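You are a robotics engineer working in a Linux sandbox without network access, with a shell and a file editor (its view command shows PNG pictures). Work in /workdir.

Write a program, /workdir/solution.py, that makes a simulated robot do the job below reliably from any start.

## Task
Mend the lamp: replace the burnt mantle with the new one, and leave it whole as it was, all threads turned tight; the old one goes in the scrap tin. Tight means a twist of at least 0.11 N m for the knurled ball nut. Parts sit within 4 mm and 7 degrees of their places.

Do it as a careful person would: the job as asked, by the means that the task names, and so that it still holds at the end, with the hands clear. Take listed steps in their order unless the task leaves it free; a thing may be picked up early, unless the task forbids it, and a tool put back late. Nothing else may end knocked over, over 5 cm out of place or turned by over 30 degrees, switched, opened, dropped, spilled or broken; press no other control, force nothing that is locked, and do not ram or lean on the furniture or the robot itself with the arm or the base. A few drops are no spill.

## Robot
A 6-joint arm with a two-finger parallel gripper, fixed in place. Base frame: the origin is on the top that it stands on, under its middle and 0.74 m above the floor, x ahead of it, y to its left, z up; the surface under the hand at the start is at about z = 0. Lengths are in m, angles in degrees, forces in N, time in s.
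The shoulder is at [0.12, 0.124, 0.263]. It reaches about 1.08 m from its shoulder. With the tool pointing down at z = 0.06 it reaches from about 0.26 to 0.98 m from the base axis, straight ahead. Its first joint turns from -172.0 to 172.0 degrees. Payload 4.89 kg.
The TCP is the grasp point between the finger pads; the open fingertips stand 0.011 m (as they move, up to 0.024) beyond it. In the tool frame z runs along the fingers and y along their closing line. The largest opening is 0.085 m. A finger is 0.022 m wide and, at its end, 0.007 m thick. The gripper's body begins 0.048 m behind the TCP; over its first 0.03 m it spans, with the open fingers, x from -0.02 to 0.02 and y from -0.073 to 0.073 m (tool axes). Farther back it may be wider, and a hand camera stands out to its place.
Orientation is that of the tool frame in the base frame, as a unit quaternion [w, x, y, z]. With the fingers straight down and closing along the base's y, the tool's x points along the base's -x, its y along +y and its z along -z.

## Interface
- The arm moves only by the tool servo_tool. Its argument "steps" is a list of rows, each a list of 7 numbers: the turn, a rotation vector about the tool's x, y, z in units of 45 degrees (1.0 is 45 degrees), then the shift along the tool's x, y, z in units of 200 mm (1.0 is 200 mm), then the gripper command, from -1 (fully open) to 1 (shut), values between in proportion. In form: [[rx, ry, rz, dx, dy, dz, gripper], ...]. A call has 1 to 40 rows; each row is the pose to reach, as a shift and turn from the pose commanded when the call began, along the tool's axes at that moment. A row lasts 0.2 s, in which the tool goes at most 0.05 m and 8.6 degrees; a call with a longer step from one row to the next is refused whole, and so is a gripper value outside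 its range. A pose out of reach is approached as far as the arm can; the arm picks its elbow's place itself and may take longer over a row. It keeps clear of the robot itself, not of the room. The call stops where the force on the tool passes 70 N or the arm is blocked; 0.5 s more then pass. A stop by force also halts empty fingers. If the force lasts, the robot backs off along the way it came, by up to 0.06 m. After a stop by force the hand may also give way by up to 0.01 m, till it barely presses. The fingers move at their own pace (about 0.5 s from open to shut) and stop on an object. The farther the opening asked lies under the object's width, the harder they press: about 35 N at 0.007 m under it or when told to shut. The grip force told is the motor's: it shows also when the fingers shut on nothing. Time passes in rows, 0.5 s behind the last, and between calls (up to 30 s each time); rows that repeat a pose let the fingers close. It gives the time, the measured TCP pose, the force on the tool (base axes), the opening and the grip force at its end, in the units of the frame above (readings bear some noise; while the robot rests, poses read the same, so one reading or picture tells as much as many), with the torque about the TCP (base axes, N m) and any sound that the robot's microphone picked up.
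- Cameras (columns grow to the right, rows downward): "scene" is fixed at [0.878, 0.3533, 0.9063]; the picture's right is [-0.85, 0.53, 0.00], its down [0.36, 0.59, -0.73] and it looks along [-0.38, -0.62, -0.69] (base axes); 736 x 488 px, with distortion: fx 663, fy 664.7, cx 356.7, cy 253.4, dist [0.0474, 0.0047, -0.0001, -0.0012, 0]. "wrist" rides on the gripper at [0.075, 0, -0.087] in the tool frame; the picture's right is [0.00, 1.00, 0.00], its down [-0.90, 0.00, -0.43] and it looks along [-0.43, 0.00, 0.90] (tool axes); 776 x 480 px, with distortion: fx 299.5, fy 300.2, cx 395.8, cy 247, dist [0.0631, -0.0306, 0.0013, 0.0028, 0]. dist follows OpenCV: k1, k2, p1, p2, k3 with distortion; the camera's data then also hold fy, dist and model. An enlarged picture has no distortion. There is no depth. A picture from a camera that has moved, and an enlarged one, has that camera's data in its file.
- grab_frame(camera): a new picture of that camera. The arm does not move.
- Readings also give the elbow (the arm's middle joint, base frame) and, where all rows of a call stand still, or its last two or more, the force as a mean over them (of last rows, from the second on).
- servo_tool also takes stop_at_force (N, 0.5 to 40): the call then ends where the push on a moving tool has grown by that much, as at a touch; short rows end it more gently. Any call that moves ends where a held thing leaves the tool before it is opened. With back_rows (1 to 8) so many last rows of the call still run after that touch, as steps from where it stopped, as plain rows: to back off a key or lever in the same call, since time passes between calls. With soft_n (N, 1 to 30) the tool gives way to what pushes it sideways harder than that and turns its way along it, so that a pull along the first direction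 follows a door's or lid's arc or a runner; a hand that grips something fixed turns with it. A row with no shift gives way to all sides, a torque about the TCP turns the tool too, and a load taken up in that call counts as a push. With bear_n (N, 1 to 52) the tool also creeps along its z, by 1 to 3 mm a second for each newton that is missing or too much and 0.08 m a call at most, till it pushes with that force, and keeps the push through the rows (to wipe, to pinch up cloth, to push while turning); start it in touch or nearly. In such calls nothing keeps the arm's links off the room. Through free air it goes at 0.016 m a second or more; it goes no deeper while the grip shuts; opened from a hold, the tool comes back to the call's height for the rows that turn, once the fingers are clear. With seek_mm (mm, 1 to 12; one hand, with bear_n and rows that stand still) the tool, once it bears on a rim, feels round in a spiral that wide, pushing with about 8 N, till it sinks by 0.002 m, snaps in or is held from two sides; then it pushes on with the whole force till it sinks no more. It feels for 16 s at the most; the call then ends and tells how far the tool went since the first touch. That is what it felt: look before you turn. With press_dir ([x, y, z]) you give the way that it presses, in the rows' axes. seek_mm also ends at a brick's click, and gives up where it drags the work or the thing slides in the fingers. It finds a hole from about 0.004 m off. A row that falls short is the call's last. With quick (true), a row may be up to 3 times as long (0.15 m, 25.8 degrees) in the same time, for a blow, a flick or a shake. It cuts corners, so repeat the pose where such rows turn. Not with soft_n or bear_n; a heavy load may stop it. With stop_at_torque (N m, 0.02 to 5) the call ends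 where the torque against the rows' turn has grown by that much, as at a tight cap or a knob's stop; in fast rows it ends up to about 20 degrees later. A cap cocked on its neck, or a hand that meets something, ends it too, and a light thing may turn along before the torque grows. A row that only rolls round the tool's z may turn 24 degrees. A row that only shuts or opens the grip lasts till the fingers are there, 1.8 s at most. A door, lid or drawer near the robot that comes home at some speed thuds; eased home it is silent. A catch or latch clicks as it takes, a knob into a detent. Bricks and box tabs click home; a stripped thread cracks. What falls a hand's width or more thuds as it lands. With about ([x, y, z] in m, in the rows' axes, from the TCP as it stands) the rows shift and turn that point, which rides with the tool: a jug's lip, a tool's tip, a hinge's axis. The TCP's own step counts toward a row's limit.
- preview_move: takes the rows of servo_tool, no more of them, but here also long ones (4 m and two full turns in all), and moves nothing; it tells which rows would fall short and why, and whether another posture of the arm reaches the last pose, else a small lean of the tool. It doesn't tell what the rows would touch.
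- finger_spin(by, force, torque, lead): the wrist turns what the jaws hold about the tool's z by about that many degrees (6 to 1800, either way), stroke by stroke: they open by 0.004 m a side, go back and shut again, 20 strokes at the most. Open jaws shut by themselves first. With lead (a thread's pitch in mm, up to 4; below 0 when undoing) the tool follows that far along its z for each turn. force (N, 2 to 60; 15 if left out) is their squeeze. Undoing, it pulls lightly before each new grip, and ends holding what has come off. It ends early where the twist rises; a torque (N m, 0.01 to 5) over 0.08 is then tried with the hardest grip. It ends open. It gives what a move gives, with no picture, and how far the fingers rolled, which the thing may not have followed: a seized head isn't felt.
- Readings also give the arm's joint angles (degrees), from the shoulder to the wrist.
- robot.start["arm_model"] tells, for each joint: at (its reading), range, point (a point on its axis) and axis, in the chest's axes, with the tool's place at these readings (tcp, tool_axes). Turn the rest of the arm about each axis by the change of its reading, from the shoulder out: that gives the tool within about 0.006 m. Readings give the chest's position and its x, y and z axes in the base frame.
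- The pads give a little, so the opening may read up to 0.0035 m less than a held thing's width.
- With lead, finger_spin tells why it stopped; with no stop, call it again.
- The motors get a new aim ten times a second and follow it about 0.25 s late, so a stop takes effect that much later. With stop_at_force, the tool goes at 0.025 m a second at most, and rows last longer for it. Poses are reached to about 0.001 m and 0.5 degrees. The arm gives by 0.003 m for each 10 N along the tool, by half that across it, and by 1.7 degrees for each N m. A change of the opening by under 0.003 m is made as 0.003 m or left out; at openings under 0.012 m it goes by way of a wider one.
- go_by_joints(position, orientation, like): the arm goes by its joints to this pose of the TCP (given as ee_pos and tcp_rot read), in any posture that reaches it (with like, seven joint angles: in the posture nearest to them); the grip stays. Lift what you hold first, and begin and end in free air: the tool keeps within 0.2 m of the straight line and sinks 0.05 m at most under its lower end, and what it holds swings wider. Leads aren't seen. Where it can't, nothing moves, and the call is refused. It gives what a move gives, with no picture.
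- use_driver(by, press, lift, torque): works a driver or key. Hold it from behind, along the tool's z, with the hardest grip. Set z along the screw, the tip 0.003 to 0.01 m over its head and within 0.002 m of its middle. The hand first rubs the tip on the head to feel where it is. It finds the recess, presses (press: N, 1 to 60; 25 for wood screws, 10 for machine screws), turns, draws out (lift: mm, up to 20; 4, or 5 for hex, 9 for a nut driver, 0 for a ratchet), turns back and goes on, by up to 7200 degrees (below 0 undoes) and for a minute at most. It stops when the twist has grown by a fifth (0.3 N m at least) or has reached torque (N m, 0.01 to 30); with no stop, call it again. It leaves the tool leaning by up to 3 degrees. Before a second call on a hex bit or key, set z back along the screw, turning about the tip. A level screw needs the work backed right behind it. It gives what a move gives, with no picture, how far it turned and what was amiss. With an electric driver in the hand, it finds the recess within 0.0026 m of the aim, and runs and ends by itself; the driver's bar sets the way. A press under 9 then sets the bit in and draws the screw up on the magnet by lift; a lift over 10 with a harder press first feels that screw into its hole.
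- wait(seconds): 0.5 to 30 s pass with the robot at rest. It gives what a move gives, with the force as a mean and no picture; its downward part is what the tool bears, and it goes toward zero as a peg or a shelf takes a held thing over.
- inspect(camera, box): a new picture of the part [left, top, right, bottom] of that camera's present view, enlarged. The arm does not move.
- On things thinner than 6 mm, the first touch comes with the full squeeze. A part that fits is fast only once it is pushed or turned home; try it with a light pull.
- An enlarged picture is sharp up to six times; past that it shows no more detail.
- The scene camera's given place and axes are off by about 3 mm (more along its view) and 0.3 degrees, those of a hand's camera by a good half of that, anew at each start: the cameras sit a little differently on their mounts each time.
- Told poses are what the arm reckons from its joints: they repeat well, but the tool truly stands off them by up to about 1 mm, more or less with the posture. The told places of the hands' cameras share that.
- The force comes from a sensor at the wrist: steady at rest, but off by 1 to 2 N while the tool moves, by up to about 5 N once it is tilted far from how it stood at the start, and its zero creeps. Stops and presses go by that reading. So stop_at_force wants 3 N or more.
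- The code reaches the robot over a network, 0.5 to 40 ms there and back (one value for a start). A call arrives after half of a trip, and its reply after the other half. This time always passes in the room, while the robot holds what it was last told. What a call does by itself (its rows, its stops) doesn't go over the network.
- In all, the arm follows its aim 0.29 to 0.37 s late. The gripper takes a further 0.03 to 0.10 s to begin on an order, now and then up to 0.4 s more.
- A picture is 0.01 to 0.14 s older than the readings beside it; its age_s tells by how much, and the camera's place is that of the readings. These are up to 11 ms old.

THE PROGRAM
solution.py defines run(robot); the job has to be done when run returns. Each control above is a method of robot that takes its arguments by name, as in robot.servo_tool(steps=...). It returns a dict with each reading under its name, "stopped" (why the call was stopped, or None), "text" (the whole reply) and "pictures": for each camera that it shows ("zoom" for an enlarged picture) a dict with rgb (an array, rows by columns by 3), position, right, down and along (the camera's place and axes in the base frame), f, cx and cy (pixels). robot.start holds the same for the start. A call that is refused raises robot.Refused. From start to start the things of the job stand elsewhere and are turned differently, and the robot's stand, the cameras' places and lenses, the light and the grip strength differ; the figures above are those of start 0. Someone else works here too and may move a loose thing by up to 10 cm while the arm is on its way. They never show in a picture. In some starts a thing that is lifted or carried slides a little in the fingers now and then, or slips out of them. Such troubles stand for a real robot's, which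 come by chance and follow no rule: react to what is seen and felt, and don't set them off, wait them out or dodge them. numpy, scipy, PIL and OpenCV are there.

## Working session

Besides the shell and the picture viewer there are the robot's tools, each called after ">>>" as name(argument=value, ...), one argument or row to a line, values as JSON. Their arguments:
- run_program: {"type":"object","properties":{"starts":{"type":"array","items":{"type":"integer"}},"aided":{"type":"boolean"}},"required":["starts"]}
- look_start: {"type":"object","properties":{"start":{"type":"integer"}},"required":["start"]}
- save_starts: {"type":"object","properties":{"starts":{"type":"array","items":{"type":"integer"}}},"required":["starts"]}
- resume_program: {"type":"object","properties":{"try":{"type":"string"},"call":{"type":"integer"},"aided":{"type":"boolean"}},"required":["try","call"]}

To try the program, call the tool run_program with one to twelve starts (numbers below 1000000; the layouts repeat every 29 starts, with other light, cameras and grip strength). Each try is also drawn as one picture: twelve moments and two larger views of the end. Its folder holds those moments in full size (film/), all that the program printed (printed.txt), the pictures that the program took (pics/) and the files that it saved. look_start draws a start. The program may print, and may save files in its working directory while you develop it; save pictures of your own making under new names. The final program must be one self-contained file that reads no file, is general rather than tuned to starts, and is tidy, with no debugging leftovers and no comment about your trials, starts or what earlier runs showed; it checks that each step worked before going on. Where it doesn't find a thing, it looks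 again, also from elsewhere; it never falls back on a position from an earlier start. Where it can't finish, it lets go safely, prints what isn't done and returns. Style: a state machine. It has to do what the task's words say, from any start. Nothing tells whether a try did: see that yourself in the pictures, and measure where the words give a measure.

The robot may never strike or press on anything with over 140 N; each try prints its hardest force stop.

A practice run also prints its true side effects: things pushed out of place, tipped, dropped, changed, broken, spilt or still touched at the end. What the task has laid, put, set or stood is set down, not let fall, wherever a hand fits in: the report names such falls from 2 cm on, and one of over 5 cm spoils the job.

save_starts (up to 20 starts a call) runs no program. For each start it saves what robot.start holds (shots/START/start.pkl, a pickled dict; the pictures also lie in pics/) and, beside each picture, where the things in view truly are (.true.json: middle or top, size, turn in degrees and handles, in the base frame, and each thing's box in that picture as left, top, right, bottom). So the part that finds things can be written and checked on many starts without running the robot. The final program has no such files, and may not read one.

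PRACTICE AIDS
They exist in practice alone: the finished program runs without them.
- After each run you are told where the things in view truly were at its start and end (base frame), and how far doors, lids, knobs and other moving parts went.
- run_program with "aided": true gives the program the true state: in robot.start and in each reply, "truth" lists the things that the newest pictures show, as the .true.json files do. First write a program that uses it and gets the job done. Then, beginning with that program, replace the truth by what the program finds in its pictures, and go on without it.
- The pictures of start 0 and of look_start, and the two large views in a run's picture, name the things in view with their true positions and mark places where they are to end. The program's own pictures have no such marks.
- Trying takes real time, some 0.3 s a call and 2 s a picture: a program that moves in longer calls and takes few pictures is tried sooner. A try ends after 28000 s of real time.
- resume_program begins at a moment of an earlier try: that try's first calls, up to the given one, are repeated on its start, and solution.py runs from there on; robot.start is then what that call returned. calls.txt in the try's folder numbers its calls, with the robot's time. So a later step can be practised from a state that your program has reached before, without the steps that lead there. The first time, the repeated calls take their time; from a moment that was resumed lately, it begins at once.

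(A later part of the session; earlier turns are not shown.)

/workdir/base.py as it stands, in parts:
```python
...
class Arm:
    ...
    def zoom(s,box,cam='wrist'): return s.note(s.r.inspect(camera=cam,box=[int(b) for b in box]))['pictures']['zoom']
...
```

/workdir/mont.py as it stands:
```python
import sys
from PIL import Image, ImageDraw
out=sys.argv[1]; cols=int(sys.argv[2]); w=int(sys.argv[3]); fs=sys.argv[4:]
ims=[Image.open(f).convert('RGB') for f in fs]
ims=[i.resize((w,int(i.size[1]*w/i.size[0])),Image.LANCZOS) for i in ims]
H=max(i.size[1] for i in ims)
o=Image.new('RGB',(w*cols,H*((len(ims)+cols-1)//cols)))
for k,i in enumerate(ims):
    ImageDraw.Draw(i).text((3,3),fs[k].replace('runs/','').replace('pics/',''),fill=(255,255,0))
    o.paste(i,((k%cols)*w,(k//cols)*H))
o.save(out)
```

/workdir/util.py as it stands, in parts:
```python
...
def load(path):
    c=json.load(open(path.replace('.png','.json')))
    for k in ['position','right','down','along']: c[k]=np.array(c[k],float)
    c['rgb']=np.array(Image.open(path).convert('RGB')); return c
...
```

>>> run_program(
  starts=[1,4,5,6,12,14,21,25],
  aided=true,
)

```text
start 1: the program ran to its end; ended at 19 s after 17 calls; force stops 0; side effects: none; picture: runs/009_start1/film.png
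truly, at the start (base frame, m): camp lamp base middle [0.505, -0.371, 0.118], turned -180.0 degrees; white mantle middle [0.529, -0.371, 0.139], turned -180.0 degrees; new mantle middle [0.2, -0.255, 0.023], turned -68.0 degrees; glass globe middle [0.505, -0.371, 0.143], turned -180.0 degrees; lamp hood middle [0.505, -0.371, 0.198], turned -180.0 degrees; rain cover middle [0.505, -0.371, 0.222], turned -180.0 degrees; knurled ball nut middle [0.505, -0.371, 0.242], turned -180.0 degrees; burnt mantle middle [0.481, -0.371, 0.139], turned -180.0 degrees; mantle scrap top [0.687, -0.192, 0.004], turned -60.0 degrees
truly, at the end (base frame, m): camp lamp base middle [0.505, -0.371, 0.118], turned -180.0 degrees; white mantle middle [0.529, -0.371, 0.139], turned -180.0 degrees; new mantle middle [0.2, -0.255, 0.023], turned -68.0 degrees; glass globe middle [0.505, -0.371, 0.143], turned -180.0 degrees; lamp hood middle [0.505, -0.371, 0.198], turned -180.0 degrees; rain cover middle [0.505, -0.371, 0.222], turned -180.0 degrees; knurled ball nut middle [0.505, -0.371, 0.242], turned -180.0 degrees; burnt mantle middle [0.481, -0.371, 0.139], turned -180.0 degrees; mantle scrap top [0.687, -0.192, 0.004], turned -60.0 degrees; camp lamp leaflet middle [0.036, -0.411, 0.133], turned 177.0 degrees
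survey wall 36 t 2.9 p [0.5533, -0.3132, 0.4698] F [0.3, 0.2, 0.5] T [-0.05, 0.03, 0.0] w 0.0852 gf 0.0 []
[-45.6, 10.7, 0.0, 74.6, 85.1, 90.1, -95.8]
     camp lamp base ([0.505, -0.371, 0.118], -180.0, 0, [0.0, 0.236])
     new mantle ([0.2, -0.255, 0.023], -68.0, 0, [0.0, 0.045])
     scrap tin None
     camp lamp leaflet None
survey wall 87 t 6.7 p [0.457, -0.4284, 0.4694] F [0.7, 0.2, -0.2] T [-0.05, 0.09, -0.01] w 0.0852 gf 0.1 []
[-60.4, 10.7, 0.0, 74.7, 85.1, 90.2, 69.3]
     camp lamp base ([0.505, -0.371, 0.118], -180.0, 0, [0.0, 0.236])
     new mantle ([0.2, -0.255, 0.023], -68.0, 0, [0.0, 0.045])
     scrap tin None
     camp lamp leaflet None
   snap 21.8 s
calib wall 110 t 8.5 p [0.5046, -0.3706, 0.3099] F [0.7, 0.1, 0.8] T [-0.03, 0.08, 0.01] w 0.0852 gf 0.0 []
[-0.003, 0.905, 0.426, -0.002]
     camp lamp base ([0.505, -0.371, 0.118], -180.0, 0, [0.0, 0.236])
   snap 23.1 s
calib wall 135 t 10.8 p [0.5046, -0.3706, 0.3095] F [0.4, -0.3, 0.5] T [0.03, 0.05, 0.0] w 0.0852 gf 0.1 []
[0.0, -0.422, 0.906, 0.003]
     camp lamp base ([0.505, -0.371, 0.118], -180.0, 0, [0.0, 0.236])
(np.float64(0.05865924456500237), -80)
     new mantle ([0.2, -0.255, 0.023], -68.0, 0, [0.0, 0.045])
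     camp lamp base ([0.505, -0.371, 0.118], -180.0, 0, [0.0, 0.236])
     scrap tin ([0.687, -0.192, 0.011], -60.0, 0, [0.0, 0.022])
down wall 176 t 17.9 p [0.1998, -0.2542, 0.1724] F [0.5, 0.1, 0.8] T [-0.02, 0.06, -0.01] w 0.0408 gf 0.1 ["out of reach, approached as far as the arm can: row 1 (row 1: the arm would meet the robot's body; short by 0.004 m and 0.0 degrees)"]
grip wall 177 t 19.3 p [0.1998, -0.2542, 0.1724] F [0.5, 0.2, 0.9] T [-0.03, 0.06, -0.01] w 0.0196 gf 0.1 ['mean force: [0.32, 0.22, 0.61]']
     new mantle ([0.2, -0.255, 0.023], -68.0, 0, [0.0, 0.045])
     camp lamp base ([0.505, -0.371, 0.118], -180.0, 0, [0.0, 0.236])
     scrap tin ([0.687, -0.192, 0.011], -60.0, 0, [0.0, 0.022])

start 4: the program ran to its end; ended at 86 s after 45 calls; force stops 0; side effects: none; picture: runs/009_start4/film.png
truly, at the start (base frame, m): camp lamp base middle [0.717, -0.411, 0.118], turned 121.0 degrees; white mantle middle [0.729, -0.432, 0.139], turned 121.0 degrees; new mantle middle [0.443, -0.298, 0.023], turned 68.0 degrees; glass globe middle [0.717, -0.411, 0.143], turned 121.0 degrees; lamp hood middle [0.717, -0.411, 0.198], turned 121.0 degrees; rain cover middle [0.717, -0.411, 0.222], turned 121.0 degrees; knurled ball nut middle [0.717, -0.411, 0.242], turned 121.0 degrees; burnt mantle middle [0.704, -0.391, 0.139], turned 121.0 degrees; mantle scrap top [0.629, -0.157, 0.004], turned 132.0 degrees; camp lamp leaflet middle [0.207, -0.489, 0.133], turned -178.0 degrees
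truly, at the end (base frame, m): camp lamp base middle [0.717, -0.411, 0.118], turned 121.0 degrees; white mantle middle [0.729, -0.432, 0.139], turned 121.0 degrees; new mantle middle [0.442, -0.298, 0.023], turned 69.0 degrees; glass globe middle [0.717, -0.411, 0.143], turned 121.0 degrees; lamp hood middle [0.717, -0.411, 0.198], turned 121.0 degrees; rain cover middle [0.717, -0.411, 0.222], turned 121.0 degrees; knurled ball nut middle [0.717, -0.411, 0.242], turned 121.0 degrees; burnt mantle middle [0.704, -0.391, 0.139], turned 121.0 degrees; mantle scrap top [0.629, -0.157, 0.004], turned 132.0 degrees; scrap tin middle [0.629, -0.157, 0.011], turned 132.0 degrees; camp lamp leaflet middle [0.207, -0.489, 0.133], turned -178.0 degrees
w 0.0226 gf 5.5 ["stopped in row 16: the force on the tool changed by as much as was asked; the commanded pose now lies on the row's line, as far along as the tool got"]
down wall 208 t 44.1 p [0.4432, -0.2975, 0.0345] F [-0.9, -0.8, 0.0] T [0.13, -0.08, 0.02] w 0.0406 gf 0.0 []
grip wall 214 t 49.9 p [0.4432, -0.2975, 0.0345] F [-0.8, -0.9, -0.2] T [0.13, -0.06, 0.01] w 0.0226 gf 6.0 ['mean force: [-0.95, -0.96, -0.04]']
carry wall 224 t 51.2 p [0.4431, -0.2978, 0.1205] F [0.2, -1.1, -1.0] T [0.13, 0.03, -0.04] w 0.0226 gf 6.3 []
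carry wall 225 t 52.9 p [0.4434, -0.2967, 0.3005] F [-0.6, -1.6, -1.3] T [0.19, -0.08, 0.0] w 0.0226 gf 6.2 []
carry wall 227 t 54.4 p [0.5814, -0.3533, 0.2996] F [0.3, -0.9, -1.0] T [0.08, 0.04, -0.04] w 0.0226 gf 5.9 []
carry wall 228 t 55.9 p [0.4433, -0.2979, 0.3002] F [0.5, -1.6, -0.3] T [0.22, 0.09, -0.04] w 0.0226 gf 6.0 []
carry wall 234 t 57.7 p [0.443, -0.2976, 0.0603] F [0.2, -1.3, -0.8] T [0.17, 0.02, -0.02] w 0.0226 gf 6.2 []
put wall 239 t 61.5 p [0.4429, -0.2975, 0.0342] F [-0.1, -0.8, -0.6] T [0.09, -0.01, -0.03] w 0.0226 gf 20.2 ["stopped in row 16: the force on the tool changed by as much as was asked; the commanded pose now lies on the row's line, as far along as the tool got"]
down wall 246 t 65.9 p [0.4438, -0.298, 0.0341] F [0.2, -1.2, -0.3] T [0.15, 0.05, -0.01] w 0.0402 gf 0.0 []
grip wall 254 t 71.8 p [0.4438, -0.298, 0.0341] F [0.1, -1.2, -0.2] T [0.15, 0.04, -0.01] w 0.0226 gf 5.3 ['mean force: [0.03, -1.01, -0.2]']
carry wall 258 t 73.1 p [0.4436, -0.2982, 0.1195] F [0.4, -0.3, -0.9] T [0.03, 0.06, -0.06] w 0.0226 gf 5.4 []
carry wall 261 t 74.8 p [0.443, -0.298, 0.3] F [0.4, -1.0, -1.4] T [0.1, 0.06, -0.05] w 0.0226 gf 5.2 []
carry wall 263 t 76.2 p [0.5805, -0.3541, 0.2999] F [-0.9, -0.5, -1.5] T [0.01, -0.15, 0.0] w 0.0226 gf 5.8 []
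carry wall 266 t 77.7 p [0.4436, -0.2984, 0.3001] F [0.1, -1.2, -0.8] T [0.16, 0.03, -0.03] w 0.0226 gf 5.2 []
carry wall 271 t 79.6 p [0.4432, -0.2976, 0.06] F [-0.7, -1.2, -0.4] T [0.15, -0.07, 0.03] w 0.0226 gf 5.5 []
put wall 275 t 83.3 p [0.4433, -0.2979, 0.0336] F [-0.3, -1.4, -0.6] T [0.21, -0.03, 0.01] w 0.0226 gf 5.2 ["stopped in row 16: the force on the tool changed by as much as was asked; the commanded pose now lies on the row's line, as far along as the tool got"]
     new mantle ([0.442, -0.298, 0.023], 69.0, 0, [0.0, 0.045])
     camp lamp base ([0.717, -0.411, 0.118], 121.0, 0, [0.0, 0.236])
     scrap tin ([0.629, -0.157, 0.011], 132.0, 0, [0.0, 0.022])

start 5: the program ran to its end; ended at 70 s after 45 calls; force stops 0; side effects: none; picture: runs/009_start5/film.png
truly, at the start (base frame, m): camp lamp base middle [0.583, -0.388, 0.118], turned 145.0 degrees; white mantle middle [0.603, -0.402, 0.139], turned 145.0 degrees; new mantle middle [0.351, -0.433, 0.023], turned -125.0 degrees; glass globe middle [0.583, -0.388, 0.143], turned 145.0 degrees; lamp hood middle [0.583, -0.388, 0.198], turned 145.0 degrees; rain cover middle [0.583, -0.388, 0.222], turned 145.0 degrees; knurled ball nut middle [0.583, -0.388, 0.242], turned 145.0 degrees; burnt mantle middle [0.563, -0.375, 0.139], turned 145.0 degrees; camp lamp leaflet middle [0.068, -0.597, 0.133], turned -168.0 degrees
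truly, at the end (base frame, m): camp lamp base middle [0.583, -0.388, 0.118], turned 145.0 degrees; new mantle middle [0.351, -0.434, 0.023], turned -124.0 degrees; lamp hood middle [0.583, -0.388, 0.198], turned 145.0 degrees; rain cover middle [0.583, -0.388, 0.222], turned 145.0 degrees; knurled ball nut middle [0.583, -0.388, 0.242], turned 145.0 degrees; mantle scrap top [0.775, -0.352, 0.004], turned -151.0 degrees; camp lamp leaflet middle [0.068, -0.597, 0.133], turned -168.0 degrees; scrap tin middle [0.775, -0.352, 0.011], turned -151.0 degrees
w 0.0224 gf 17.7 ["stopped in row 16: the force on the tool changed by as much as was asked; the commanded pose now lies on the row's line, as far along as the tool got"]
down wall 310 t 39.0 p [0.351, -0.4325, 0.0345] F [-1.2, 0.2, 0.3] T [0.02, -0.2, 0.04] w 0.0395 gf 0.1 []
grip wall 312 t 40.4 p [0.3509, -0.4325, 0.0344] F [-0.9, 0.7, 0.3] T [-0.03, -0.16, 0.02] w 0.0224 gf 18.3 ['mean force: [-1.03, 0.42, 0.27]']
carry wall 328 t 41.7 p [0.3513, -0.4326, 0.1198] F [-0.5, 0.5, 0.2] T [-0.01, -0.08, -0.01] w 0.0224 gf 17.8 []
carry wall 333 t 43.4 p [0.3514, -0.432, 0.2999] F [-0.7, 0.3, -0.1] T [-0.01, -0.13, 0.02] w 0.0224 gf 18.1 []
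carry wall 338 t 44.6 p [0.4677, -0.4087, 0.2994] F [-1.3, 0.1, 1.0] T [0.06, -0.2, 0.04] w 0.0224 gf 18.1 []
carry wall 341 t 45.9 p [0.3519, -0.432, 0.3002] F [-0.7, 0.1, 0.0] T [0.03, -0.14, 0.03] w 0.0224 gf 18.0 []
carry wall 357 t 47.8 p [0.3518, -0.4321, 0.0602] F [-0.4, 0.3, 0.9] T [0.06, -0.1, 0.03] w 0.0224 gf 18.2 []
put wall 361 t 51.6 p [0.351, -0.4328, 0.0343] F [-0.5, 0.0, 1.0] T [0.05, -0.11, 0.01] w 0.0224 gf 17.8 ["stopped in row 16: the force on the tool changed by as much as was asked; the commanded pose now lies on the row's line, as far along as the tool got"]
down wall 369 t 55.6 p [0.3509, -0.4328, 0.0339] F [-0.5, 0.7, 0.5] T [-0.04, -0.07, 0.0] w 0.0395 gf 0.0 []
grip wall 373 t 57.1 p [0.3509, -0.4327, 0.0339] F [-0.7, 0.6, 0.7] T [-0.03, -0.1, 0.0] w 0.0224 gf 17.8 ['mean force: [-0.65, 0.75, 0.5]']
carry wall 378 t 58.4 p [0.3507, -0.4328, 0.1198] F [-1.0, 0.4, 0.1] T [-0.02, -0.17, 0.01] w 0.0224 gf 17.3 []
carry wall 380 t 60.0 p [0.3517, -0.4326, 0.3002] F [-1.2, 0.1, 0.1] T [0.04, -0.2, 0.04] w 0.0224 gf 17.7 []
carry wall 382 t 61.3 p [0.4675, -0.4101, 0.2993] F [-1.1, 0.0, -0.3] T [0.02, -0.2, 0.04] w 0.0224 gf 18.1 []
carry wall 383 t 62.6 p [0.3513, -0.4333, 0.2996] F [-0.4, -0.3, 0.0] T [0.1, -0.09, -0.01] w 0.0224 gf 17.7 []
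carry wall 388 t 64.5 p [0.3515, -0.433, 0.0599] F [-0.1, 0.4, 0.6] T [0.03, -0.05, 0.01] w 0.0224 gf 17.8 []
put wall 392 t 68.1 p [0.3515, -0.4331, 0.0336] F [-1.2, 0.1, 1.9] T [0.08, -0.2, 0.02] w 0.0224 gf 18.1 ["stopped in row 16: the force on the tool changed by as much as was asked; the commanded pose now lies on the row's line, as far along as the tool got"]
     new mantle ([0.351, -0.434, 0.023], -124.0, 0, [0.0, 0.045])
     camp lamp base ([0.583, -0.388, 0.118], 145.0, 0, [0.0, 0.236])
     scrap tin ([0.775, -0.352, 0.011], -151.0, 0, [0.0, 0.022])

start 6: the program ran to its end; ended at 70 s after 45 calls; force stops 0; side effects: none; picture: runs/009_start6/film.png
truly, at the start (base frame, m): camp lamp base middle [0.675, -0.445, 0.118], turned 163.0 degrees; white mantle middle [0.698, -0.452, 0.139], turned 163.0 degrees; new mantle middle [0.534, -0.288, 0.023], turned -76.0 degrees; glass globe middle [0.675, -0.445, 0.143], turned 163.0 degrees; lamp hood middle [0.675, -0.445, 0.198], turned 163.0 degrees; rain cover middle [0.675, -0.445, 0.222], turned 163.0 degrees; knurled ball nut middle [0.675, -0.445, 0.242], turned 163.0 degrees; burnt mantle middle [0.652, -0.437, 0.139], turned 163.0 degrees; mantle scrap top [0.842, -0.271, 0.004], turned -172.0 degrees; camp lamp leaflet middle [0.312, -0.515, 0.133], turned -160.0 degrees
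truly, at the end (base frame, m): camp lamp base middle [0.675, -0.445, 0.118], turned 163.0 degrees; white mantle middle [0.698, -0.452, 0.139], turned 163.0 degrees; new mantle middle [0.535, -0.289, 0.023], turned -76.0 degrees; glass globe middle [0.675, -0.445, 0.143], turned 163.0 degrees; lamp hood middle [0.675, -0.445, 0.198], turned 163.0 degrees; rain cover middle [0.675, -0.445, 0.222], turned 163.0 degrees; knurled ball nut middle [0.675, -0.445, 0.242], turned 163.0 degrees; burnt mantle middle [0.652, -0.437, 0.139], turned 163.0 degrees; mantle scrap top [0.842, -0.271, 0.004], turned -172.0 degrees; scrap tin middle [0.842, -0.271, 0.011], turned -172.0 degrees; camp lamp leaflet middle [0.312, -0.515, 0.133], turned -160.0 degrees
topped in row 16: the force on the tool changed by as much as was asked; the commanded pose now lies on the row's line, as far along as the tool got"]
down wall 299 t 38.4 p [0.5338, -0.2881, 0.0343] F [-0.1, 0.1, 0.0] T [0.01, -0.02, -0.04] w 0.0404 gf 0.1 []
grip wall 304 t 39.9 p [0.5338, -0.2881, 0.0342] F [-0.1, 0.3, 0.0] T [-0.02, -0.03, -0.05] w 0.0223 gf 17.4 ['mean force: [-0.07, 0.05, -0.01]']
carry wall 319 t 41.2 p [0.533, -0.2879, 0.1203] F [0.0, 0.3, -0.2] T [-0.03, -0.01, -0.07] w 0.0223 gf 17.4 []
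carry wall 322 t 42.9 p [0.5335, -0.288, 0.3004] F [0.6, 0.5, -0.3] T [-0.06, 0.07, -0.09] w 0.0223 gf 17.5 []
carry wall 325 t 44.2 p [0.6041, -0.3665, 0.2996] F [0.2, 0.9, -0.4] T [-0.13, 0.0, -0.09] w 0.0223 gf 17.7 []
carry wall 328 t 45.5 p [0.5338, -0.2884, 0.3002] F [-0.1, 0.4, -0.2] T [-0.05, -0.02, -0.06] w 0.0223 gf 16.9 []
carry wall 350 t 47.4 p [0.5337, -0.2881, 0.0604] F [-0.2, 0.5, 0.0] T [-0.04, -0.03, -0.06] w 0.0223 gf 16.7 []
put wall 356 t 50.9 p [0.5338, -0.2879, 0.0342] F [0.0, 0.1, 0.5] T [-0.02, -0.01, -0.05] w 0.0223 gf 17.3 ["stopped in row 15: the force on the tool changed by as much as was asked; the commanded pose now lies on the row's line, as far along as the tool got"]
down wall 370 t 55.0 p [0.5336, -0.288, 0.0341] F [-0.3, -0.1, 0.1] T [0.03, -0.04, -0.05] w 0.0404 gf 0.1 []
grip wall 373 t 56.5 p [0.5336, -0.2879, 0.0341] F [0.0, 0.0, 0.0] T [0.02, 0.0, -0.06] w 0.0223 gf 17.0 ['mean force: [-0.1, -0.04, 0.06]']
carry wall 379 t 57.8 p [0.5337, -0.288, 0.1198] F [-0.3, 0.6, -0.9] T [-0.09, -0.08, -0.07] w 0.0223 gf 17.4 []
carry wall 381 t 59.5 p [0.5336, -0.2882, 0.3002] F [-0.3, 0.6, -0.8] T [-0.09, -0.06, -0.06] w 0.0223 gf 17.7 []
carry wall 385 t 60.8 p [0.6041, -0.3662, 0.2997] F [0.1, 0.7, -0.3] T [-0.11, 0.01, -0.08] w 0.0223 gf 17.1 []
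carry wall 387 t 62.1 p [0.5338, -0.2881, 0.3002] F [0.5, 0.5, -0.4] T [-0.06, 0.04, -0.08] w 0.0223 gf 17.4 []
carry wall 392 t 64.0 p [0.5337, -0.2878, 0.0598] F [0.2, -0.1, -0.4] T [0.01, 0.02, -0.05] w 0.0223 gf 17.1 []
put wall 396 t 67.6 p [0.5339, -0.2882, 0.034] F [0.2, 0.0, 0.4] T [0.01, 0.02, -0.06] w 0.0223 gf 16.9 ["stopped in row 16: the force on the tool changed by as much as was asked; the commanded pose now lies on the row's line, as far along as the tool got"]
     new mantle ([0.535, -0.289, 0.023], -76.0, 0, [0.0, 0.045])
     camp lamp base ([0.675, -0.445, 0.118], 163.0, 0, [0.0, 0.236])
     scrap tin ([0.842, -0.271, 0.011], -172.0, 0, [0.0, 0.022])

start 12: the program ran to its end; ended at 68 s after 45 calls; force stops 0; side effects: none; picture: runs/009_start12/film.png
truly, at the start (base frame, m): camp lamp base middle [0.606, -0.188, 0.118], turned -149.0 degrees; white mantle middle [0.626, -0.175, 0.139], turned -149.0 degrees; new mantle middle [0.611, -0.309, 0.023], turned 7.0 degrees; glass globe middle [0.606, -0.188, 0.143], turned -149.0 degrees; lamp hood middle [0.606, -0.188, 0.198], turned -149.0 degrees; rain cover middle [0.606, -0.188, 0.222], turned -149.0 degrees; knurled ball nut middle [0.606, -0.188, 0.242], turned -149.0 degrees; mantle scrap top [0.796, -0.407, 0.004], turned 161.0 degrees
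truly, at the end (base frame, m): camp lamp base middle [0.606, -0.188, 0.118], turned -149.0 degrees; white mantle middle [0.626, -0.175, 0.139], turned -149.0 degrees; new mantle middle [0.61, -0.309, 0.023], turned 6.0 degrees; glass globe middle [0.606, -0.188, 0.143], turned -149.0 degrees; lamp hood middle [0.606, -0.188, 0.198], turned -149.0 degrees; rain cover middle [0.606, -0.188, 0.222], turned -149.0 degrees; knurled ball nut middle [0.606, -0.188, 0.242], turned -149.0 degrees; mantle scrap top [0.796, -0.407, 0.004], turned 161.0 degrees; scrap tin middle [0.796, -0.407, 0.011], turned 161.0 degrees; camp lamp leaflet middle [0.334, -0.522, 0.133], turned 174.0 degrees
0.6, 0.9] T [0.1, 0.03, 0.02] w 0.0228 gf 16.5 ["stopped in row 15: the force on the tool changed by as much as was asked; the commanded pose now lies on the row's line, as far along as the tool got"]
down wall 299 t 36.8 p [0.6109, -0.3086, 0.034] F [0.5, -0.7, 0.1] T [0.11, 0.07, 0.03] w 0.04 gf 0.0 []
grip wall 303 t 38.5 p [0.611, -0.3086, 0.0339] F [0.4, -0.9, 0.1] T [0.12, 0.05, 0.03] w 0.0228 gf 17.0 ['mean force: [0.5, -0.78, 0.02]']
carry wall 319 t 39.8 p [0.6108, -0.3085, 0.12] F [0.5, -0.8, -0.5] T [0.14, 0.07, 0.01] w 0.0228 gf 16.9 []
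carry wall 322 t 41.5 p [0.6105, -0.3087, 0.3003] F [0.7, -0.7, -0.8] T [0.16, 0.1, 0.02] w 0.0228 gf 16.4 []
carry wall 325 t 42.6 p [0.6084, -0.249, 0.2999] F [0.4, -0.8, -0.2] T [0.13, 0.05, 0.01] w 0.0228 gf 16.1 []
carry wall 328 t 43.8 p [0.6109, -0.309, 0.3] F [0.6, -0.6, -0.1] T [0.09, 0.09, 0.02] w 0.0228 gf 16.5 []
carry wall 347 t 45.7 p [0.6107, -0.3089, 0.0602] F [0.6, -0.7, 0.1] T [0.1, 0.08, 0.03] w 0.0228 gf 16.6 []
put wall 353 t 49.5 p [0.6112, -0.3089, 0.0338] F [0.5, -0.6, 0.8] T [0.12, 0.1, 0.03] w 0.0228 gf 17.2 ["stopped in row 17: the force on the tool changed by as much as was asked; the commanded pose now lies on the row's line, as far along as the tool got"]
down wall 371 t 53.7 p [0.6111, -0.3091, 0.0336] F [0.5, -0.8, 0.2] T [0.11, 0.08, 0.03] w 0.04 gf 0.0 []
grip wall 373 t 55.2 p [0.6111, -0.3092, 0.0338] F [0.6, -0.6, 0.1] T [0.1, 0.09, 0.04] w 0.0228 gf 16.5 ['mean force: [0.7, -0.67, 0.27]']
carry wall 379 t 56.5 p [0.6108, -0.3089, 0.12] F [0.6, -0.7, -0.6] T [0.14, 0.09, 0.0] w 0.0228 gf 16.7 []
carry wall 381 t 58.2 p [0.6107, -0.3089, 0.2999] F [0.6, -0.8, -0.6] T [0.15, 0.09, 0.01] w 0.0228 gf 16.8 []
carry wall 384 t 59.4 p [0.6075, -0.2496, 0.3002] F [0.7, -0.7, -0.4] T [0.13, 0.09, 0.02] w 0.0228 gf 16.4 []
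carry wall 386 t 60.5 p [0.6104, -0.3097, 0.2997] F [0.6, -0.7, -0.4] T [0.12, 0.1, 0.02] w 0.0228 gf 16.5 []
carry wall 391 t 62.4 p [0.6106, -0.3089, 0.0605] F [0.3, -0.9, -0.4] T [0.15, 0.03, 0.02] w 0.0228 gf 16.8 []
put wall 395 t 66.1 p [0.6108, -0.309, 0.0336] F [0.4, -0.6, 0.4] T [0.13, 0.06, 0.02] w 0.0228 gf 16.7 ["stopped in row 16: the force on the tool changed by as much as was asked; the commanded pose now lies on the row's line, as far along as the tool got"]
     new mantle ([0.61, -0.309, 0.023], 6.0, 0, [0.0, 0.045])
     camp lamp base ([0.606, -0.188, 0.118], -149.0, 0, [0.0, 0.236])
     scrap tin ([0.796, -0.407, 0.011], 161.0, 0, [0.0, 0.022])

start 14: the program ran to its end; ended at 72 s after 45 calls; force stops 0; side effects: none; picture: runs/009_start14/film.png
truly, at the start (base frame, m): camp lamp base middle [0.567, -0.184, 0.118], turned -73.0 degrees; white mantle middle [0.56, -0.161, 0.139], turned -73.0 degrees; new mantle middle [0.543, -0.559, 0.023], turned 3.0 degrees; glass globe middle [0.567, -0.184, 0.143], turned -73.0 degrees; lamp hood middle [0.567, -0.184, 0.198], turned -73.0 degrees; rain cover middle [0.567, -0.184, 0.222], turned -73.0 degrees; knurled ball nut middle [0.567, -0.184, 0.242], turned -73.0 degrees; burnt mantle middle [0.574, -0.207, 0.139], turned -73.0 degrees; mantle scrap top [0.418, -0.254, 0.004], turned -51.0 degrees
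truly, at the end (base frame, m): camp lamp base middle [0.567, -0.184, 0.118], turned -73.0 degrees; white mantle middle [0.56, -0.161, 0.139], turned -73.0 degrees; new mantle middle [0.544, -0.559, 0.023], turned 6.0 degrees; glass globe middle [0.567, -0.184, 0.143], turned -73.0 degrees; lamp hood middle [0.567, -0.184, 0.198], turned -73.0 degrees; rain cover middle [0.567, -0.184, 0.222], turned -73.0 degrees; knurled ball nut middle [0.567, -0.184, 0.242], turned -73.0 degrees; burnt mantle middle [0.574, -0.207, 0.139], turned -73.0 degrees; mantle scrap top [0.418, -0.254, 0.004], turned -51.0 degrees; scrap tin middle [0.418, -0.254, 0.011], turned -51.0 degrees
, -0.02] w 0.0224 gf 17.5 ["stopped in row 16: the force on the tool changed by as much as was asked; the commanded pose now lies on the row's line, as far along as the tool got"]
down wall 262 t 38.1 p [0.543, -0.5595, 0.034] F [0.6, 0.6, 0.3] T [-0.06, 0.09, -0.04] w 0.0394 gf 0.2 []
grip wall 263 t 39.6 p [0.543, -0.5594, 0.0339] F [0.7, 0.6, 0.3] T [-0.05, 0.12, -0.04] w 0.0224 gf 17.0 ['mean force: [0.65, 0.64, 0.22]']
carry wall 272 t 40.8 p [0.5428, -0.5591, 0.1196] F [0.6, 0.5, -0.1] T [-0.05, 0.09, -0.04] w 0.0224 gf 17.2 []
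carry wall 274 t 42.4 p [0.5427, -0.5594, 0.3005] F [0.4, 0.5, -0.1] T [-0.07, 0.08, -0.05] w 0.0224 gf 17.6 []
carry wall 277 t 44.0 p [0.5545, -0.3723, 0.3003] F [0.3, 0.7, 0.6] T [-0.06, 0.06, -0.03] w 0.0224 gf 16.8 []
carry wall 279 t 45.6 p [0.5427, -0.56, 0.2994] F [0.4, 0.6, 0.0] T [-0.09, 0.07, -0.03] w 0.0224 gf 16.9 []
carry wall 285 t 47.4 p [0.5436, -0.56, 0.0601] F [0.3, 0.3, 0.3] T [-0.02, 0.07, -0.01] w 0.0224 gf 17.2 []
put wall 289 t 51.2 p [0.5433, -0.5594, 0.0341] F [0.0, 0.5, 0.9] T [-0.05, 0.03, 0.0] w 0.0224 gf 17.3 ["stopped in row 16: the force on the tool changed by as much as was asked; the commanded pose now lies on the row's line, as far along as the tool got"]
down wall 297 t 55.0 p [0.5431, -0.5588, 0.0333] F [0.4, 0.5, 0.5] T [-0.05, 0.07, -0.02] w 0.0394 gf 0.0 []
grip wall 298 t 56.4 p [0.5431, -0.5588, 0.0335] F [0.1, 0.6, 0.6] T [-0.08, 0.04, -0.01] w 0.0224 gf 17.2 ['mean force: [0.32, 0.64, 0.71]']
carry wall 306 t 57.6 p [0.5429, -0.5589, 0.1201] F [0.1, 0.8, -0.2] T [-0.1, 0.02, -0.04] w 0.0224 gf 17.2 []
carry wall 310 t 59.2 p [0.5428, -0.559, 0.3008] F [0.3, 1.0, -0.2] T [-0.15, 0.06, -0.06] w 0.0224 gf 16.7 []
carry wall 312 t 60.8 p [0.5543, -0.3716, 0.3002] F [0.3, 0.4, 0.0] T [-0.05, 0.05, -0.02] w 0.0224 gf 16.7 []
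carry wall 316 t 63.2 p [0.5438, -0.5585, 0.3005] F [0.5, 0.8, 0.0] T [-0.11, 0.08, -0.04] w 0.0224 gf 16.8 []
carry wall 323 t 65.8 p [0.5433, -0.5595, 0.0595] F [0.8, 0.3, 0.2] T [-0.02, 0.13, -0.04] w 0.0224 gf 17.0 []
put wall 329 t 69.7 p [0.5432, -0.559, 0.0335] F [0.6, 0.7, 0.8] T [-0.03, 0.09, -0.02] w 0.0224 gf 17.5 ["stopped in row 17: the force on the tool changed by as much as was asked; the commanded pose now lies on the row's line, as far along as the tool got"]
     new mantle ([0.544, -0.559, 0.023], 6.0, 0, [0.0, 0.045])
     camp lamp base ([0.567, -0.184, 0.118], -73.0, 0, [0.0, 0.236])
     scrap tin ([0.418, -0.254, 0.011], -51.0, 0, [0.0, 0.022])

start 21: the program ran to its end; ended at 83 s after 45 calls; force stops 0; side effects: none; picture: runs/009_start21/film.png
truly, at the start (base frame, m): camp lamp base middle [0.334, 0.719, 0.118], turned -100.0 degrees; white mantle middle [0.338, 0.743, 0.139], turned -100.0 degrees; new mantle middle [0.222, 0.53, 0.023], turned -46.0 degrees; glass globe middle [0.334, 0.719, 0.143], turned -100.0 degrees; lamp hood middle [0.334, 0.719, 0.198], turned -100.0 degrees; rain cover middle [0.334, 0.719, 0.222], turned -100.0 degrees; knurled ball nut middle [0.334, 0.719, 0.242], turned -100.0 degrees; burnt mantle middle [0.33, 0.696, 0.139], turned -100.0 degrees; mantle scrap top [0.105, 0.747, 0.004], turned -71.0 degrees
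truly, at the end (base frame, m): camp lamp base middle [0.334, 0.719, 0.118], turned -100.0 degrees; white mantle middle [0.338, 0.743, 0.139], turned -100.0 degrees; new mantle middle [0.222, 0.53, 0.023], turned -48.0 degrees; glass globe middle [0.334, 0.719, 0.143], turned -100.0 degrees; lamp hood middle [0.334, 0.719, 0.198], turned -100.0 degrees; rain cover middle [0.334, 0.719, 0.222], turned -100.0 degrees; knurled ball nut middle [0.334, 0.719, 0.242], turned -100.0 degrees; burnt mantle middle [0.33, 0.696, 0.139], turned -100.0 degrees; mantle scrap top [0.105, 0.747, 0.004], turned -71.0 degrees; scrap tin middle [0.105, 0.747, 0.011], turned -71.0 degrees; camp lamp leaflet middle [0.472, 0.256, 0.133], turned -75.0 degrees
 p [0.222, 0.5302, 0.0334] F [0.6, -0.2, -0.2] T [0.03, 0.09, 0.06] w 0.022 gf 3.8 ["stopped in row 17: the force on the tool changed by as much as was asked; the commanded pose now lies on the row's line, as far along as the tool got"]
down wall 323 t 42.9 p [0.222, 0.5303, 0.0348] F [0.9, 0.2, 0.1] T [-0.02, 0.15, 0.04] w 0.0396 gf 0.1 []
grip wall 329 t 48.8 p [0.222, 0.5303, 0.0347] F [0.9, -0.1, 0.0] T [0.02, 0.14, 0.05] w 0.022 gf 4.1 ['mean force: [0.83, -0.09, 0.13]']
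carry wall 348 t 50.0 p [0.2216, 0.5298, 0.1202] F [1.1, 0.2, 0.2] T [-0.04, 0.18, 0.03] w 0.022 gf 4.2 []
carry wall 351 t 51.7 p [0.2221, 0.5305, 0.3005] F [0.6, -0.3, 0.3] T [0.04, 0.11, 0.01] w 0.022 gf 4.3 []
carry wall 355 t 53.0 p [0.2783, 0.6247, 0.2995] F [0.3, -0.2, 0.2] T [0.01, 0.07, 0.01] w 0.022 gf 4.7 []
carry wall 358 t 54.4 p [0.2222, 0.5304, 0.3002] F [0.4, 0.7, 0.1] T [-0.11, 0.09, 0.01] w 0.022 gf 4.4 []
carry wall 369 t 56.3 p [0.2217, 0.53, 0.0597] F [0.0, -0.4, 0.8] T [0.01, 0.05, 0.02] w 0.022 gf 3.6 []
put wall 376 t 59.8 p [0.2218, 0.5301, 0.0344] F [0.5, -0.3, 0.2] T [0.03, 0.09, 0.05] w 0.022 gf 4.4 ["stopped in row 15: the force on the tool changed by as much as was asked; the commanded pose now lies on the row's line, as far along as the tool got"]
down wall 398 t 63.8 p [0.2219, 0.5299, 0.034] F [0.5, -0.4, 0.6] T [0.01, 0.11, 0.04] w 0.0396 gf 0.1 []
grip wall 405 t 69.6 p [0.2219, 0.5299, 0.034] F [0.5, -0.5, 0.7] T [0.02, 0.12, 0.05] w 0.022 gf 4.0 ['mean force: [0.39, -0.39, 0.64]']
carry wall 420 t 70.9 p [0.2218, 0.529, 0.1197] F [0.8, -0.4, 0.7] T [0.02, 0.16, 0.03] w 0.022 gf 4.6 []
carry wall 424 t 72.5 p [0.2222, 0.5293, 0.3007] F [0.7, -0.2, -0.2] T [0.02, 0.14, 0.02] w 0.022 gf 4.2 []
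carry wall 426 t 73.8 p [0.2778, 0.6239, 0.2993] F [0.8, -0.3, -0.1] T [0.03, 0.13, 0.04] w 0.022 gf 4.6 []
carry wall 428 t 75.1 p [0.2227, 0.5291, 0.3002] F [0.4, 0.1, 0.2] T [-0.03, 0.1, 0.02] w 0.022 gf 3.3 []
carry wall 435 t 76.9 p [0.2215, 0.5297, 0.0599] F [0.6, -0.8, 0.3] T [0.09, 0.12, 0.05] w 0.022 gf 4.2 []
put wall 442 t 80.4 p [0.2217, 0.5297, 0.0351] F [0.1, -0.4, 0.3] T [0.07, 0.03, 0.03] w 0.022 gf 4.0 ["stopped in row 15: the force on the tool changed by as much as was asked; the commanded pose now lies on the row's line, as far along as the tool got"]
     new mantle ([0.222, 0.53, 0.023], -48.0, 0, [0.0, 0.045])
     camp lamp base ([0.334, 0.719, 0.118], -100.0, 0, [0.0, 0.236])
     scrap tin ([0.105, 0.747, 0.011], -71.0, 0, [0.0, 0.022])

start 25: the program ran to its end; ended at 65 s after 45 calls; force stops 0; side effects: none; picture: runs/009_start25/film.png
truly, at the start (base frame, m): camp lamp base middle [0.556, -0.023, 0.118], turned -159.0 degrees; white mantle middle [0.579, -0.015, 0.139], turned -159.0 degrees; new mantle middle [0.683, -0.108, 0.023], turned -161.0 degrees; glass globe middle [0.556, -0.023, 0.143], turned -159.0 degrees; lamp hood middle [0.556, -0.023, 0.198], turned -159.0 degrees; rain cover middle [0.556, -0.023, 0.222], turned -159.0 degrees; knurled ball nut middle [0.556, -0.023, 0.242], turned -159.0 degrees; mantle scrap top [0.812, -0.291, 0.004], turned -156.0 degrees
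truly, at the end (base frame, m): camp lamp base middle [0.556, -0.023, 0.118], turned -159.0 degrees; white mantle middle [0.579, -0.015, 0.139], turned -159.0 degrees; new mantle middle [0.683, -0.107, 0.023], turned -161.0 degrees; glass globe middle [0.556, -0.023, 0.143], turned -159.0 degrees; lamp hood middle [0.556, -0.023, 0.198], turned -159.0 degrees; rain cover middle [0.556, -0.023, 0.222], turned -159.0 degrees; knurled ball nut middle [0.556, -0.023, 0.242], turned -159.0 degrees; mantle scrap top [0.812, -0.291, 0.004], turned -156.0 degrees; scrap tin middle [0.812, -0.291, 0.011], turned -156.0 degrees
in row 16: the force on the tool changed by as much as was asked; the commanded pose now lies on the row's line, as far along as the tool got"]
down wall 322 t 35.9 p [0.6835, -0.1081, 0.0344] F [-0.6, -0.6, 1.0] T [0.02, -0.11, -0.06] w 0.04 gf 0.1 []
grip wall 325 t 37.1 p [0.6834, -0.1081, 0.0343] F [-0.5, -0.4, 1.1] T [0.0, -0.1, -0.06] w 0.0227 gf 17.9 ['mean force: [-0.55, -0.54, 1.16]']
carry wall 340 t 38.4 p [0.683, -0.1079, 0.1206] F [-0.4, -0.4, 0.5] T [0.03, -0.06, -0.05] w 0.0227 gf 17.6 []
carry wall 343 t 40.0 p [0.6826, -0.1077, 0.3005] F [-0.5, -0.5, 0.3] T [0.03, -0.08, -0.08] w 0.0227 gf 17.7 []
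carry wall 350 t 41.1 p [0.6191, -0.0653, 0.2994] F [-0.2, -0.9, 0.7] T [0.08, -0.07, -0.08] w 0.0227 gf 17.4 []
carry wall 353 t 42.1 p [0.6826, -0.1079, 0.2995] F [-0.6, -0.6, 0.4] T [0.04, -0.09, -0.06] w 0.0227 gf 17.1 []
carry wall 356 t 44.0 p [0.6832, -0.1083, 0.0596] F [-0.4, -0.6, 0.8] T [0.04, -0.09, -0.06] w 0.0227 gf 17.3 []
put wall 366 t 47.6 p [0.6832, -0.1084, 0.0342] F [-0.6, -0.2, 1.5] T [-0.02, -0.11, -0.05] w 0.0227 gf 17.9 ["stopped in row 15: the force on the tool changed by as much as was asked; the commanded pose now lies on the row's line, as far along as the tool got"]
down wall 387 t 51.5 p [0.683, -0.1084, 0.0335] F [-0.2, -0.6, 1.2] T [0.04, -0.08, -0.05] w 0.04 gf 0.0 []
grip wall 389 t 52.9 p [0.683, -0.1084, 0.0336] F [-0.6, -0.6, 1.4] T [0.02, -0.13, -0.06] w 0.0227 gf 18.0 ['mean force: [-0.4, -0.5, 1.21]']
carry wall 393 t 54.2 p [0.6823, -0.1075, 0.1203] F [-0.2, -0.2, 0.3] T [0.0, -0.03, -0.05] w 0.0227 gf 17.4 []
carry wall 396 t 55.8 p [0.683, -0.1075, 0.3002] F [-0.5, -0.3, 0.4] T [0.03, -0.08, -0.06] w 0.0227 gf 17.6 []
carry wall 414 t 56.9 p [0.6195, -0.0649, 0.3002] F [0.0, -0.5, 0.9] T [0.04, -0.04, -0.05] w 0.0227 gf 17.5 []
carry wall 417 t 57.9 p [0.6829, -0.1078, 0.2996] F [-0.5, -0.3, 0.8] T [-0.02, -0.09, -0.05] w 0.0227 gf 17.9 []
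carry wall 421 t 59.7 p [0.6829, -0.1076, 0.0595] F [-0.4, -0.6, 0.6] T [0.04, -0.08, -0.05] w 0.0227 gf 17.4 []
put wall 428 t 63.4 p [0.6827, -0.1078, 0.0337] F [-0.9, -0.3, 1.3] T [0.0, -0.13, -0.05] w 0.0227 gf 17.7 ["stopped in row 15: the force on the tool changed by as much as was asked; the commanded pose now lies on the row's line, as far along as the tool got"]
     new mantle ([0.683, -0.107, 0.023], -161.0, 0, [0.0, 0.045])
     camp lamp base ([0.556, -0.023, 0.118], -159.0, 0, [0.0, 0.236])
     scrap tin ([0.812, -0.291, 0.011], -156.0, 0, [0.0, 0.022])
```

```bash
cd /workdir; ls runs
```

```text
003_start0
004_start0
005_start0
006_start0
007_start0
008_start0
009_start1
009_start12
009_start14
009_start21
009_start25
009_start4
009_start5
009_start6
```

```bash
cd /workdir; ls runs/009_start5/pics/*.png | tr '\n' ' '; python3 mont.py /tmp/m.png 4 480 $(for s in 1 4 5 6 12 14 21 25; do ls runs/009_start$s/pics/*_wrist.png | sed -n 2,3p; done)
```

```text
runs/009_start5/pics/000_scene.png runs/009_start5/pics/000_wrist.png runs/009_start5/pics/003_wrist.png runs/009_start5/pics/007_wrist.png runs/009_start5/pics/009_zoom.png runs/009_start5/pics/012_zoom.png runs/009_start5/pics/017_wrist.png runs/009_start5/pics/057_wrist.png 
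```

View /tmp/m.png

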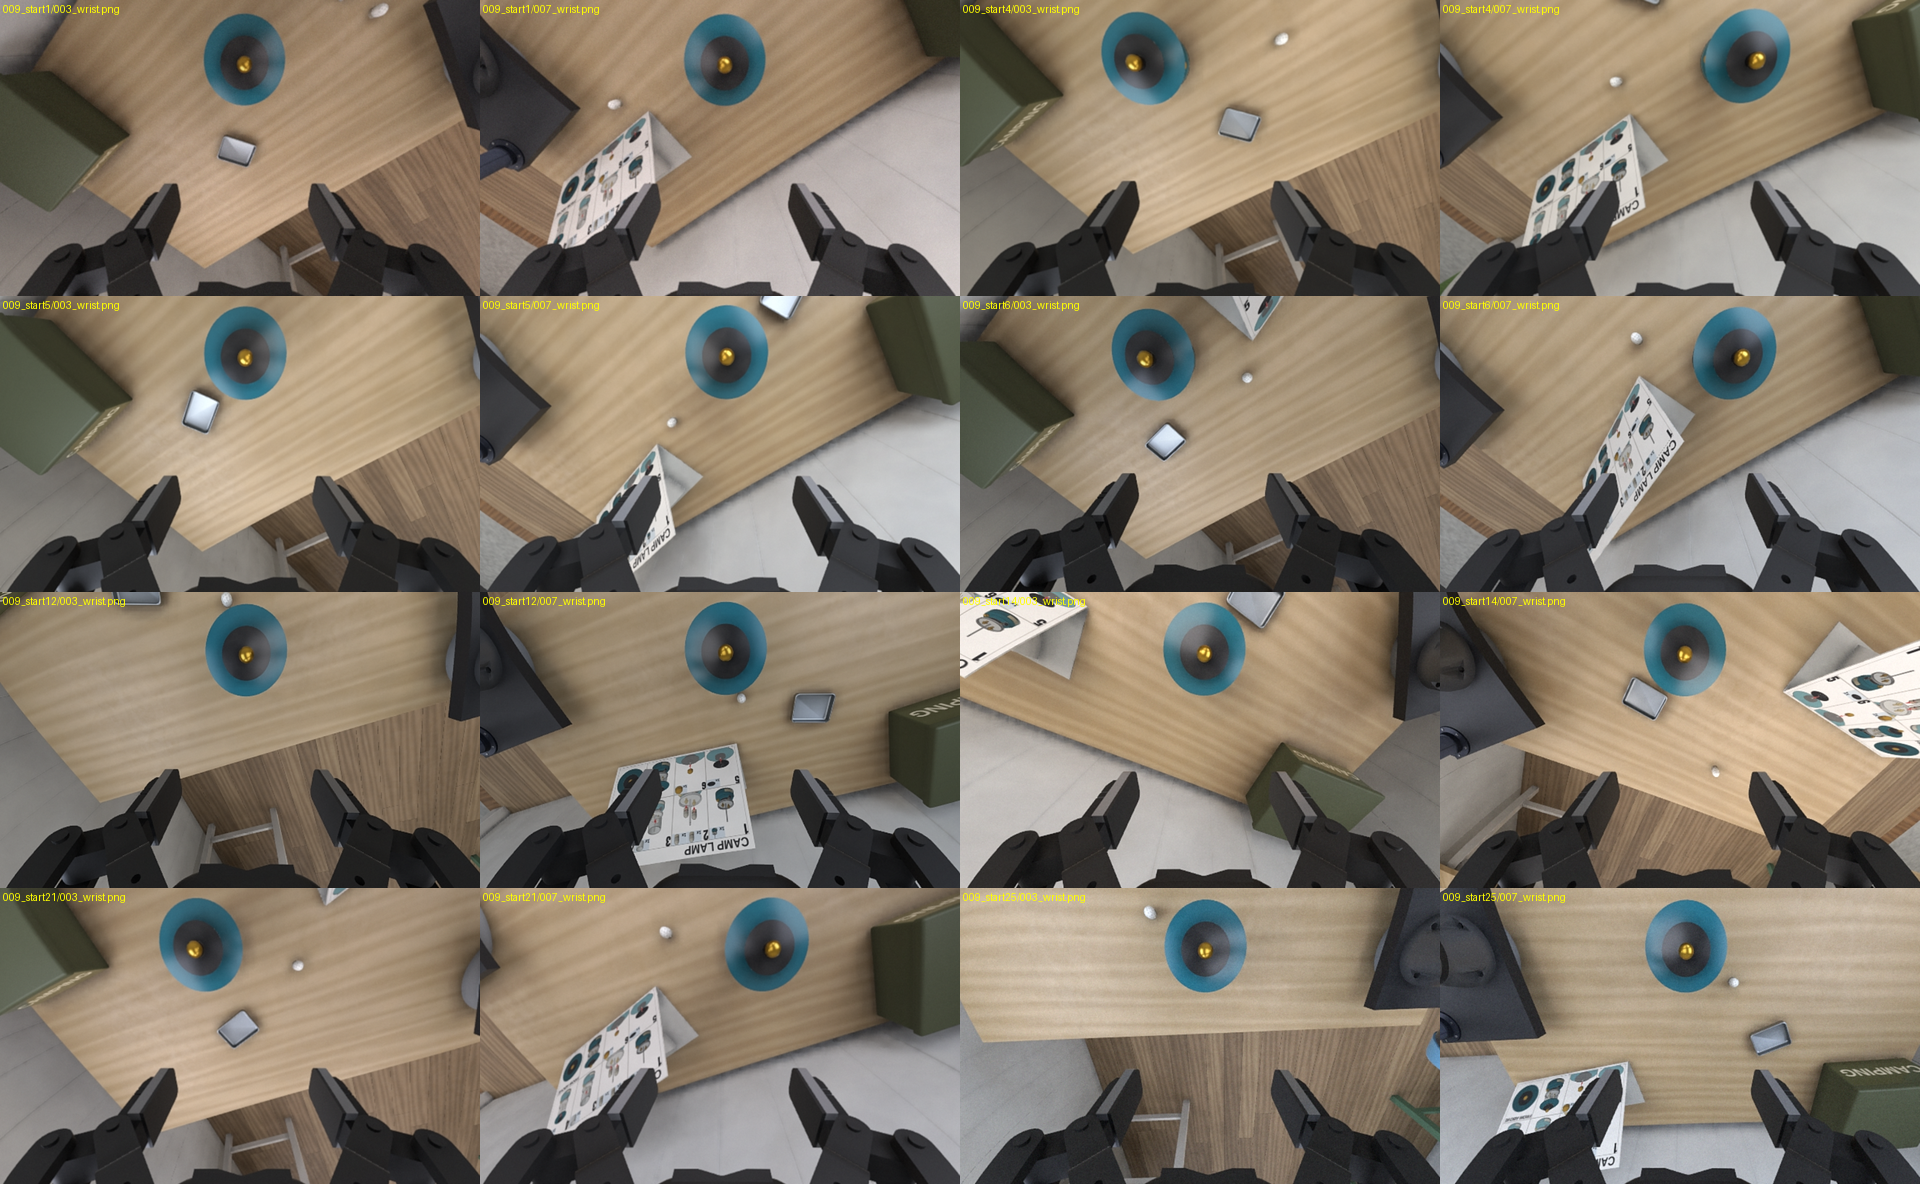

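```bash
cd /workdir; python3 -c "
from util import *
import glob,re
from scipy.spatial.transform import Rotation as Rot
np.set_printoptions(precision=2,suppress=True)
a=np.radians(25.5)
M=np.array([[0,1,0],[-np.cos(a),0,-np.sin(a)],[-np.sin(a),0,np.cos(a)]]).T
LL={1:(0.505,-0.371),4:(0.717,-0.411),5:(0.583,-0.388),6:(0.675,-0.445),12:(0.606,-0.188),14:(0.567,-0.184),21:(0.334,0.719),25:(0.556,-0.023)}
for s,L in LL.items():
    txt=open(f'runs/009_start{s}/printed.txt').read()
    ee=[np.array(eval(m)) for m in re.findall(r'calib wall.*? p (\[.*?\])',txt)]
    for f,e in zip(sorted(glob.glob(f'runs/009_start{s}/pics/*zoom.png')),ee):
        c=load(f); A=np.stack([c['right'],c['down'],c['along']],1); R=A@M.T
        p=c['position']-R@[0.0752,0,-0.0877]; cmd=np.array([*L,0.31])
        print(s,'cam-cmd',1e3*(p-cmd),'ee-cmd',1e3*(e-cmd),'tilt',np.degrees(R[:2,2]), 'cam-ee in tool',1e3*R.T@(c['position']-e))
"
```

```text
1 cam-cmd [ 0.46  0.29 -0.19] ee-cmd [-0.4  0.4 -0.1] tilt [-0.28  0.23] cam-ee in tool [ 75.66   0.73 -87.6 ]
1 cam-cmd [ 0.56  0.36 -0.47] ee-cmd [-0.4  0.4 -0.5] tilt [-0.04  0.36] cam-ee in tool [ 74.61  -0.75 -87.73]
4 cam-cmd [ 0.47  0.14 -0.45] ee-cmd [ 0.1 -0.2 -0.4] tilt [-0.19 -0.01] cam-ee in tool [ 75.68   0.14 -87.64]
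4 cam-cmd [0.21 0.47 0.13] ee-cmd [ 0.1 -0.1  0.1] tilt [0.12 0.14] cam-ee in tool [ 74.67   0.22 -87.75]
5 cam-cmd [ 0.32  0.57 -0.1 ] ee-cmd [0.2 0.3 0. ] tilt [-0.13 -0.  ] cam-ee in tool [ 75.49  -0.07 -87.6 ]
5 cam-cmd [0.26 0.45 0.18] ee-cmd [ 0.2 -0.1 -0.3] tilt [0.18 0.23] cam-ee in tool [ 74.72   0.29 -88.18]
6 cam-cmd [-0.35 -0.8   0.16] ee-cmd [ 0.1 -0.4  0. ] tilt [-0.32 -0.01] cam-ee in tool [ 74.6   -0.12 -87.85]
6 cam-cmd [-0.4  -0.4  -0.08] ee-cmd [ 0.2 -0.2  0.1] tilt [0.05 0.09] cam-ee in tool [ 75.71   0.37 -87.54]
12 cam-cmd [-0.38 -0.09  0.82] ee-cmd [0.1 0.2 0.4] tilt [-0.2  -0.03] cam-ee in tool [ 74.76  -0.35 -88.14]
12 cam-cmd [-0.19 -0.17  0.29] ee-cmd [0.2 0.3 0.1] tilt [-0.11  0.35] cam-ee in tool [ 75.76   0.22 -87.88]
14 cam-cmd [-0.13  0.4  -0.07] ee-cmd [-0.3  0.8 -0.2] tilt [-0.29 -0.16] cam-ee in tool [ 74.89   0.3  -87.83]
14 cam-cmd [-0.03  0.33 -0.02] ee-cmd [-0.3  0.7 -0.2] tilt [ 0.03 -0.27] cam-ee in tool [ 75.48  -0.37 -87.87]
21 cam-cmd [-0.35  0.19 -0.04] ee-cmd [-0.7 -0.1 -0.3] tilt [ 0.16 -0.16] cam-ee in tool [ 74.98   0.4  -87.97]
21 cam-cmd [ 0.47  0.6  -0.34] ee-cmd [ 0.2  0.1 -0.1] tilt [0.12 0.02] cam-ee in tool [ 75.28  -0.56 -87.46]
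25 cam-cmd [ 0.8  -0.43  0.16] ee-cmd [ 0.2  0.  -0.2] tilt [-0.18 -0.2 ] cam-ee in tool [ 74.81   0.62 -88.08]
25 cam-cmd [ 0.78 -0.43 -0.22] ee-cmd [ 0.2 -0.2 -0.2] tilt [-0.03  0.22] cam-ee in tool [ 75.41  -0.58 -87.7 ]
```

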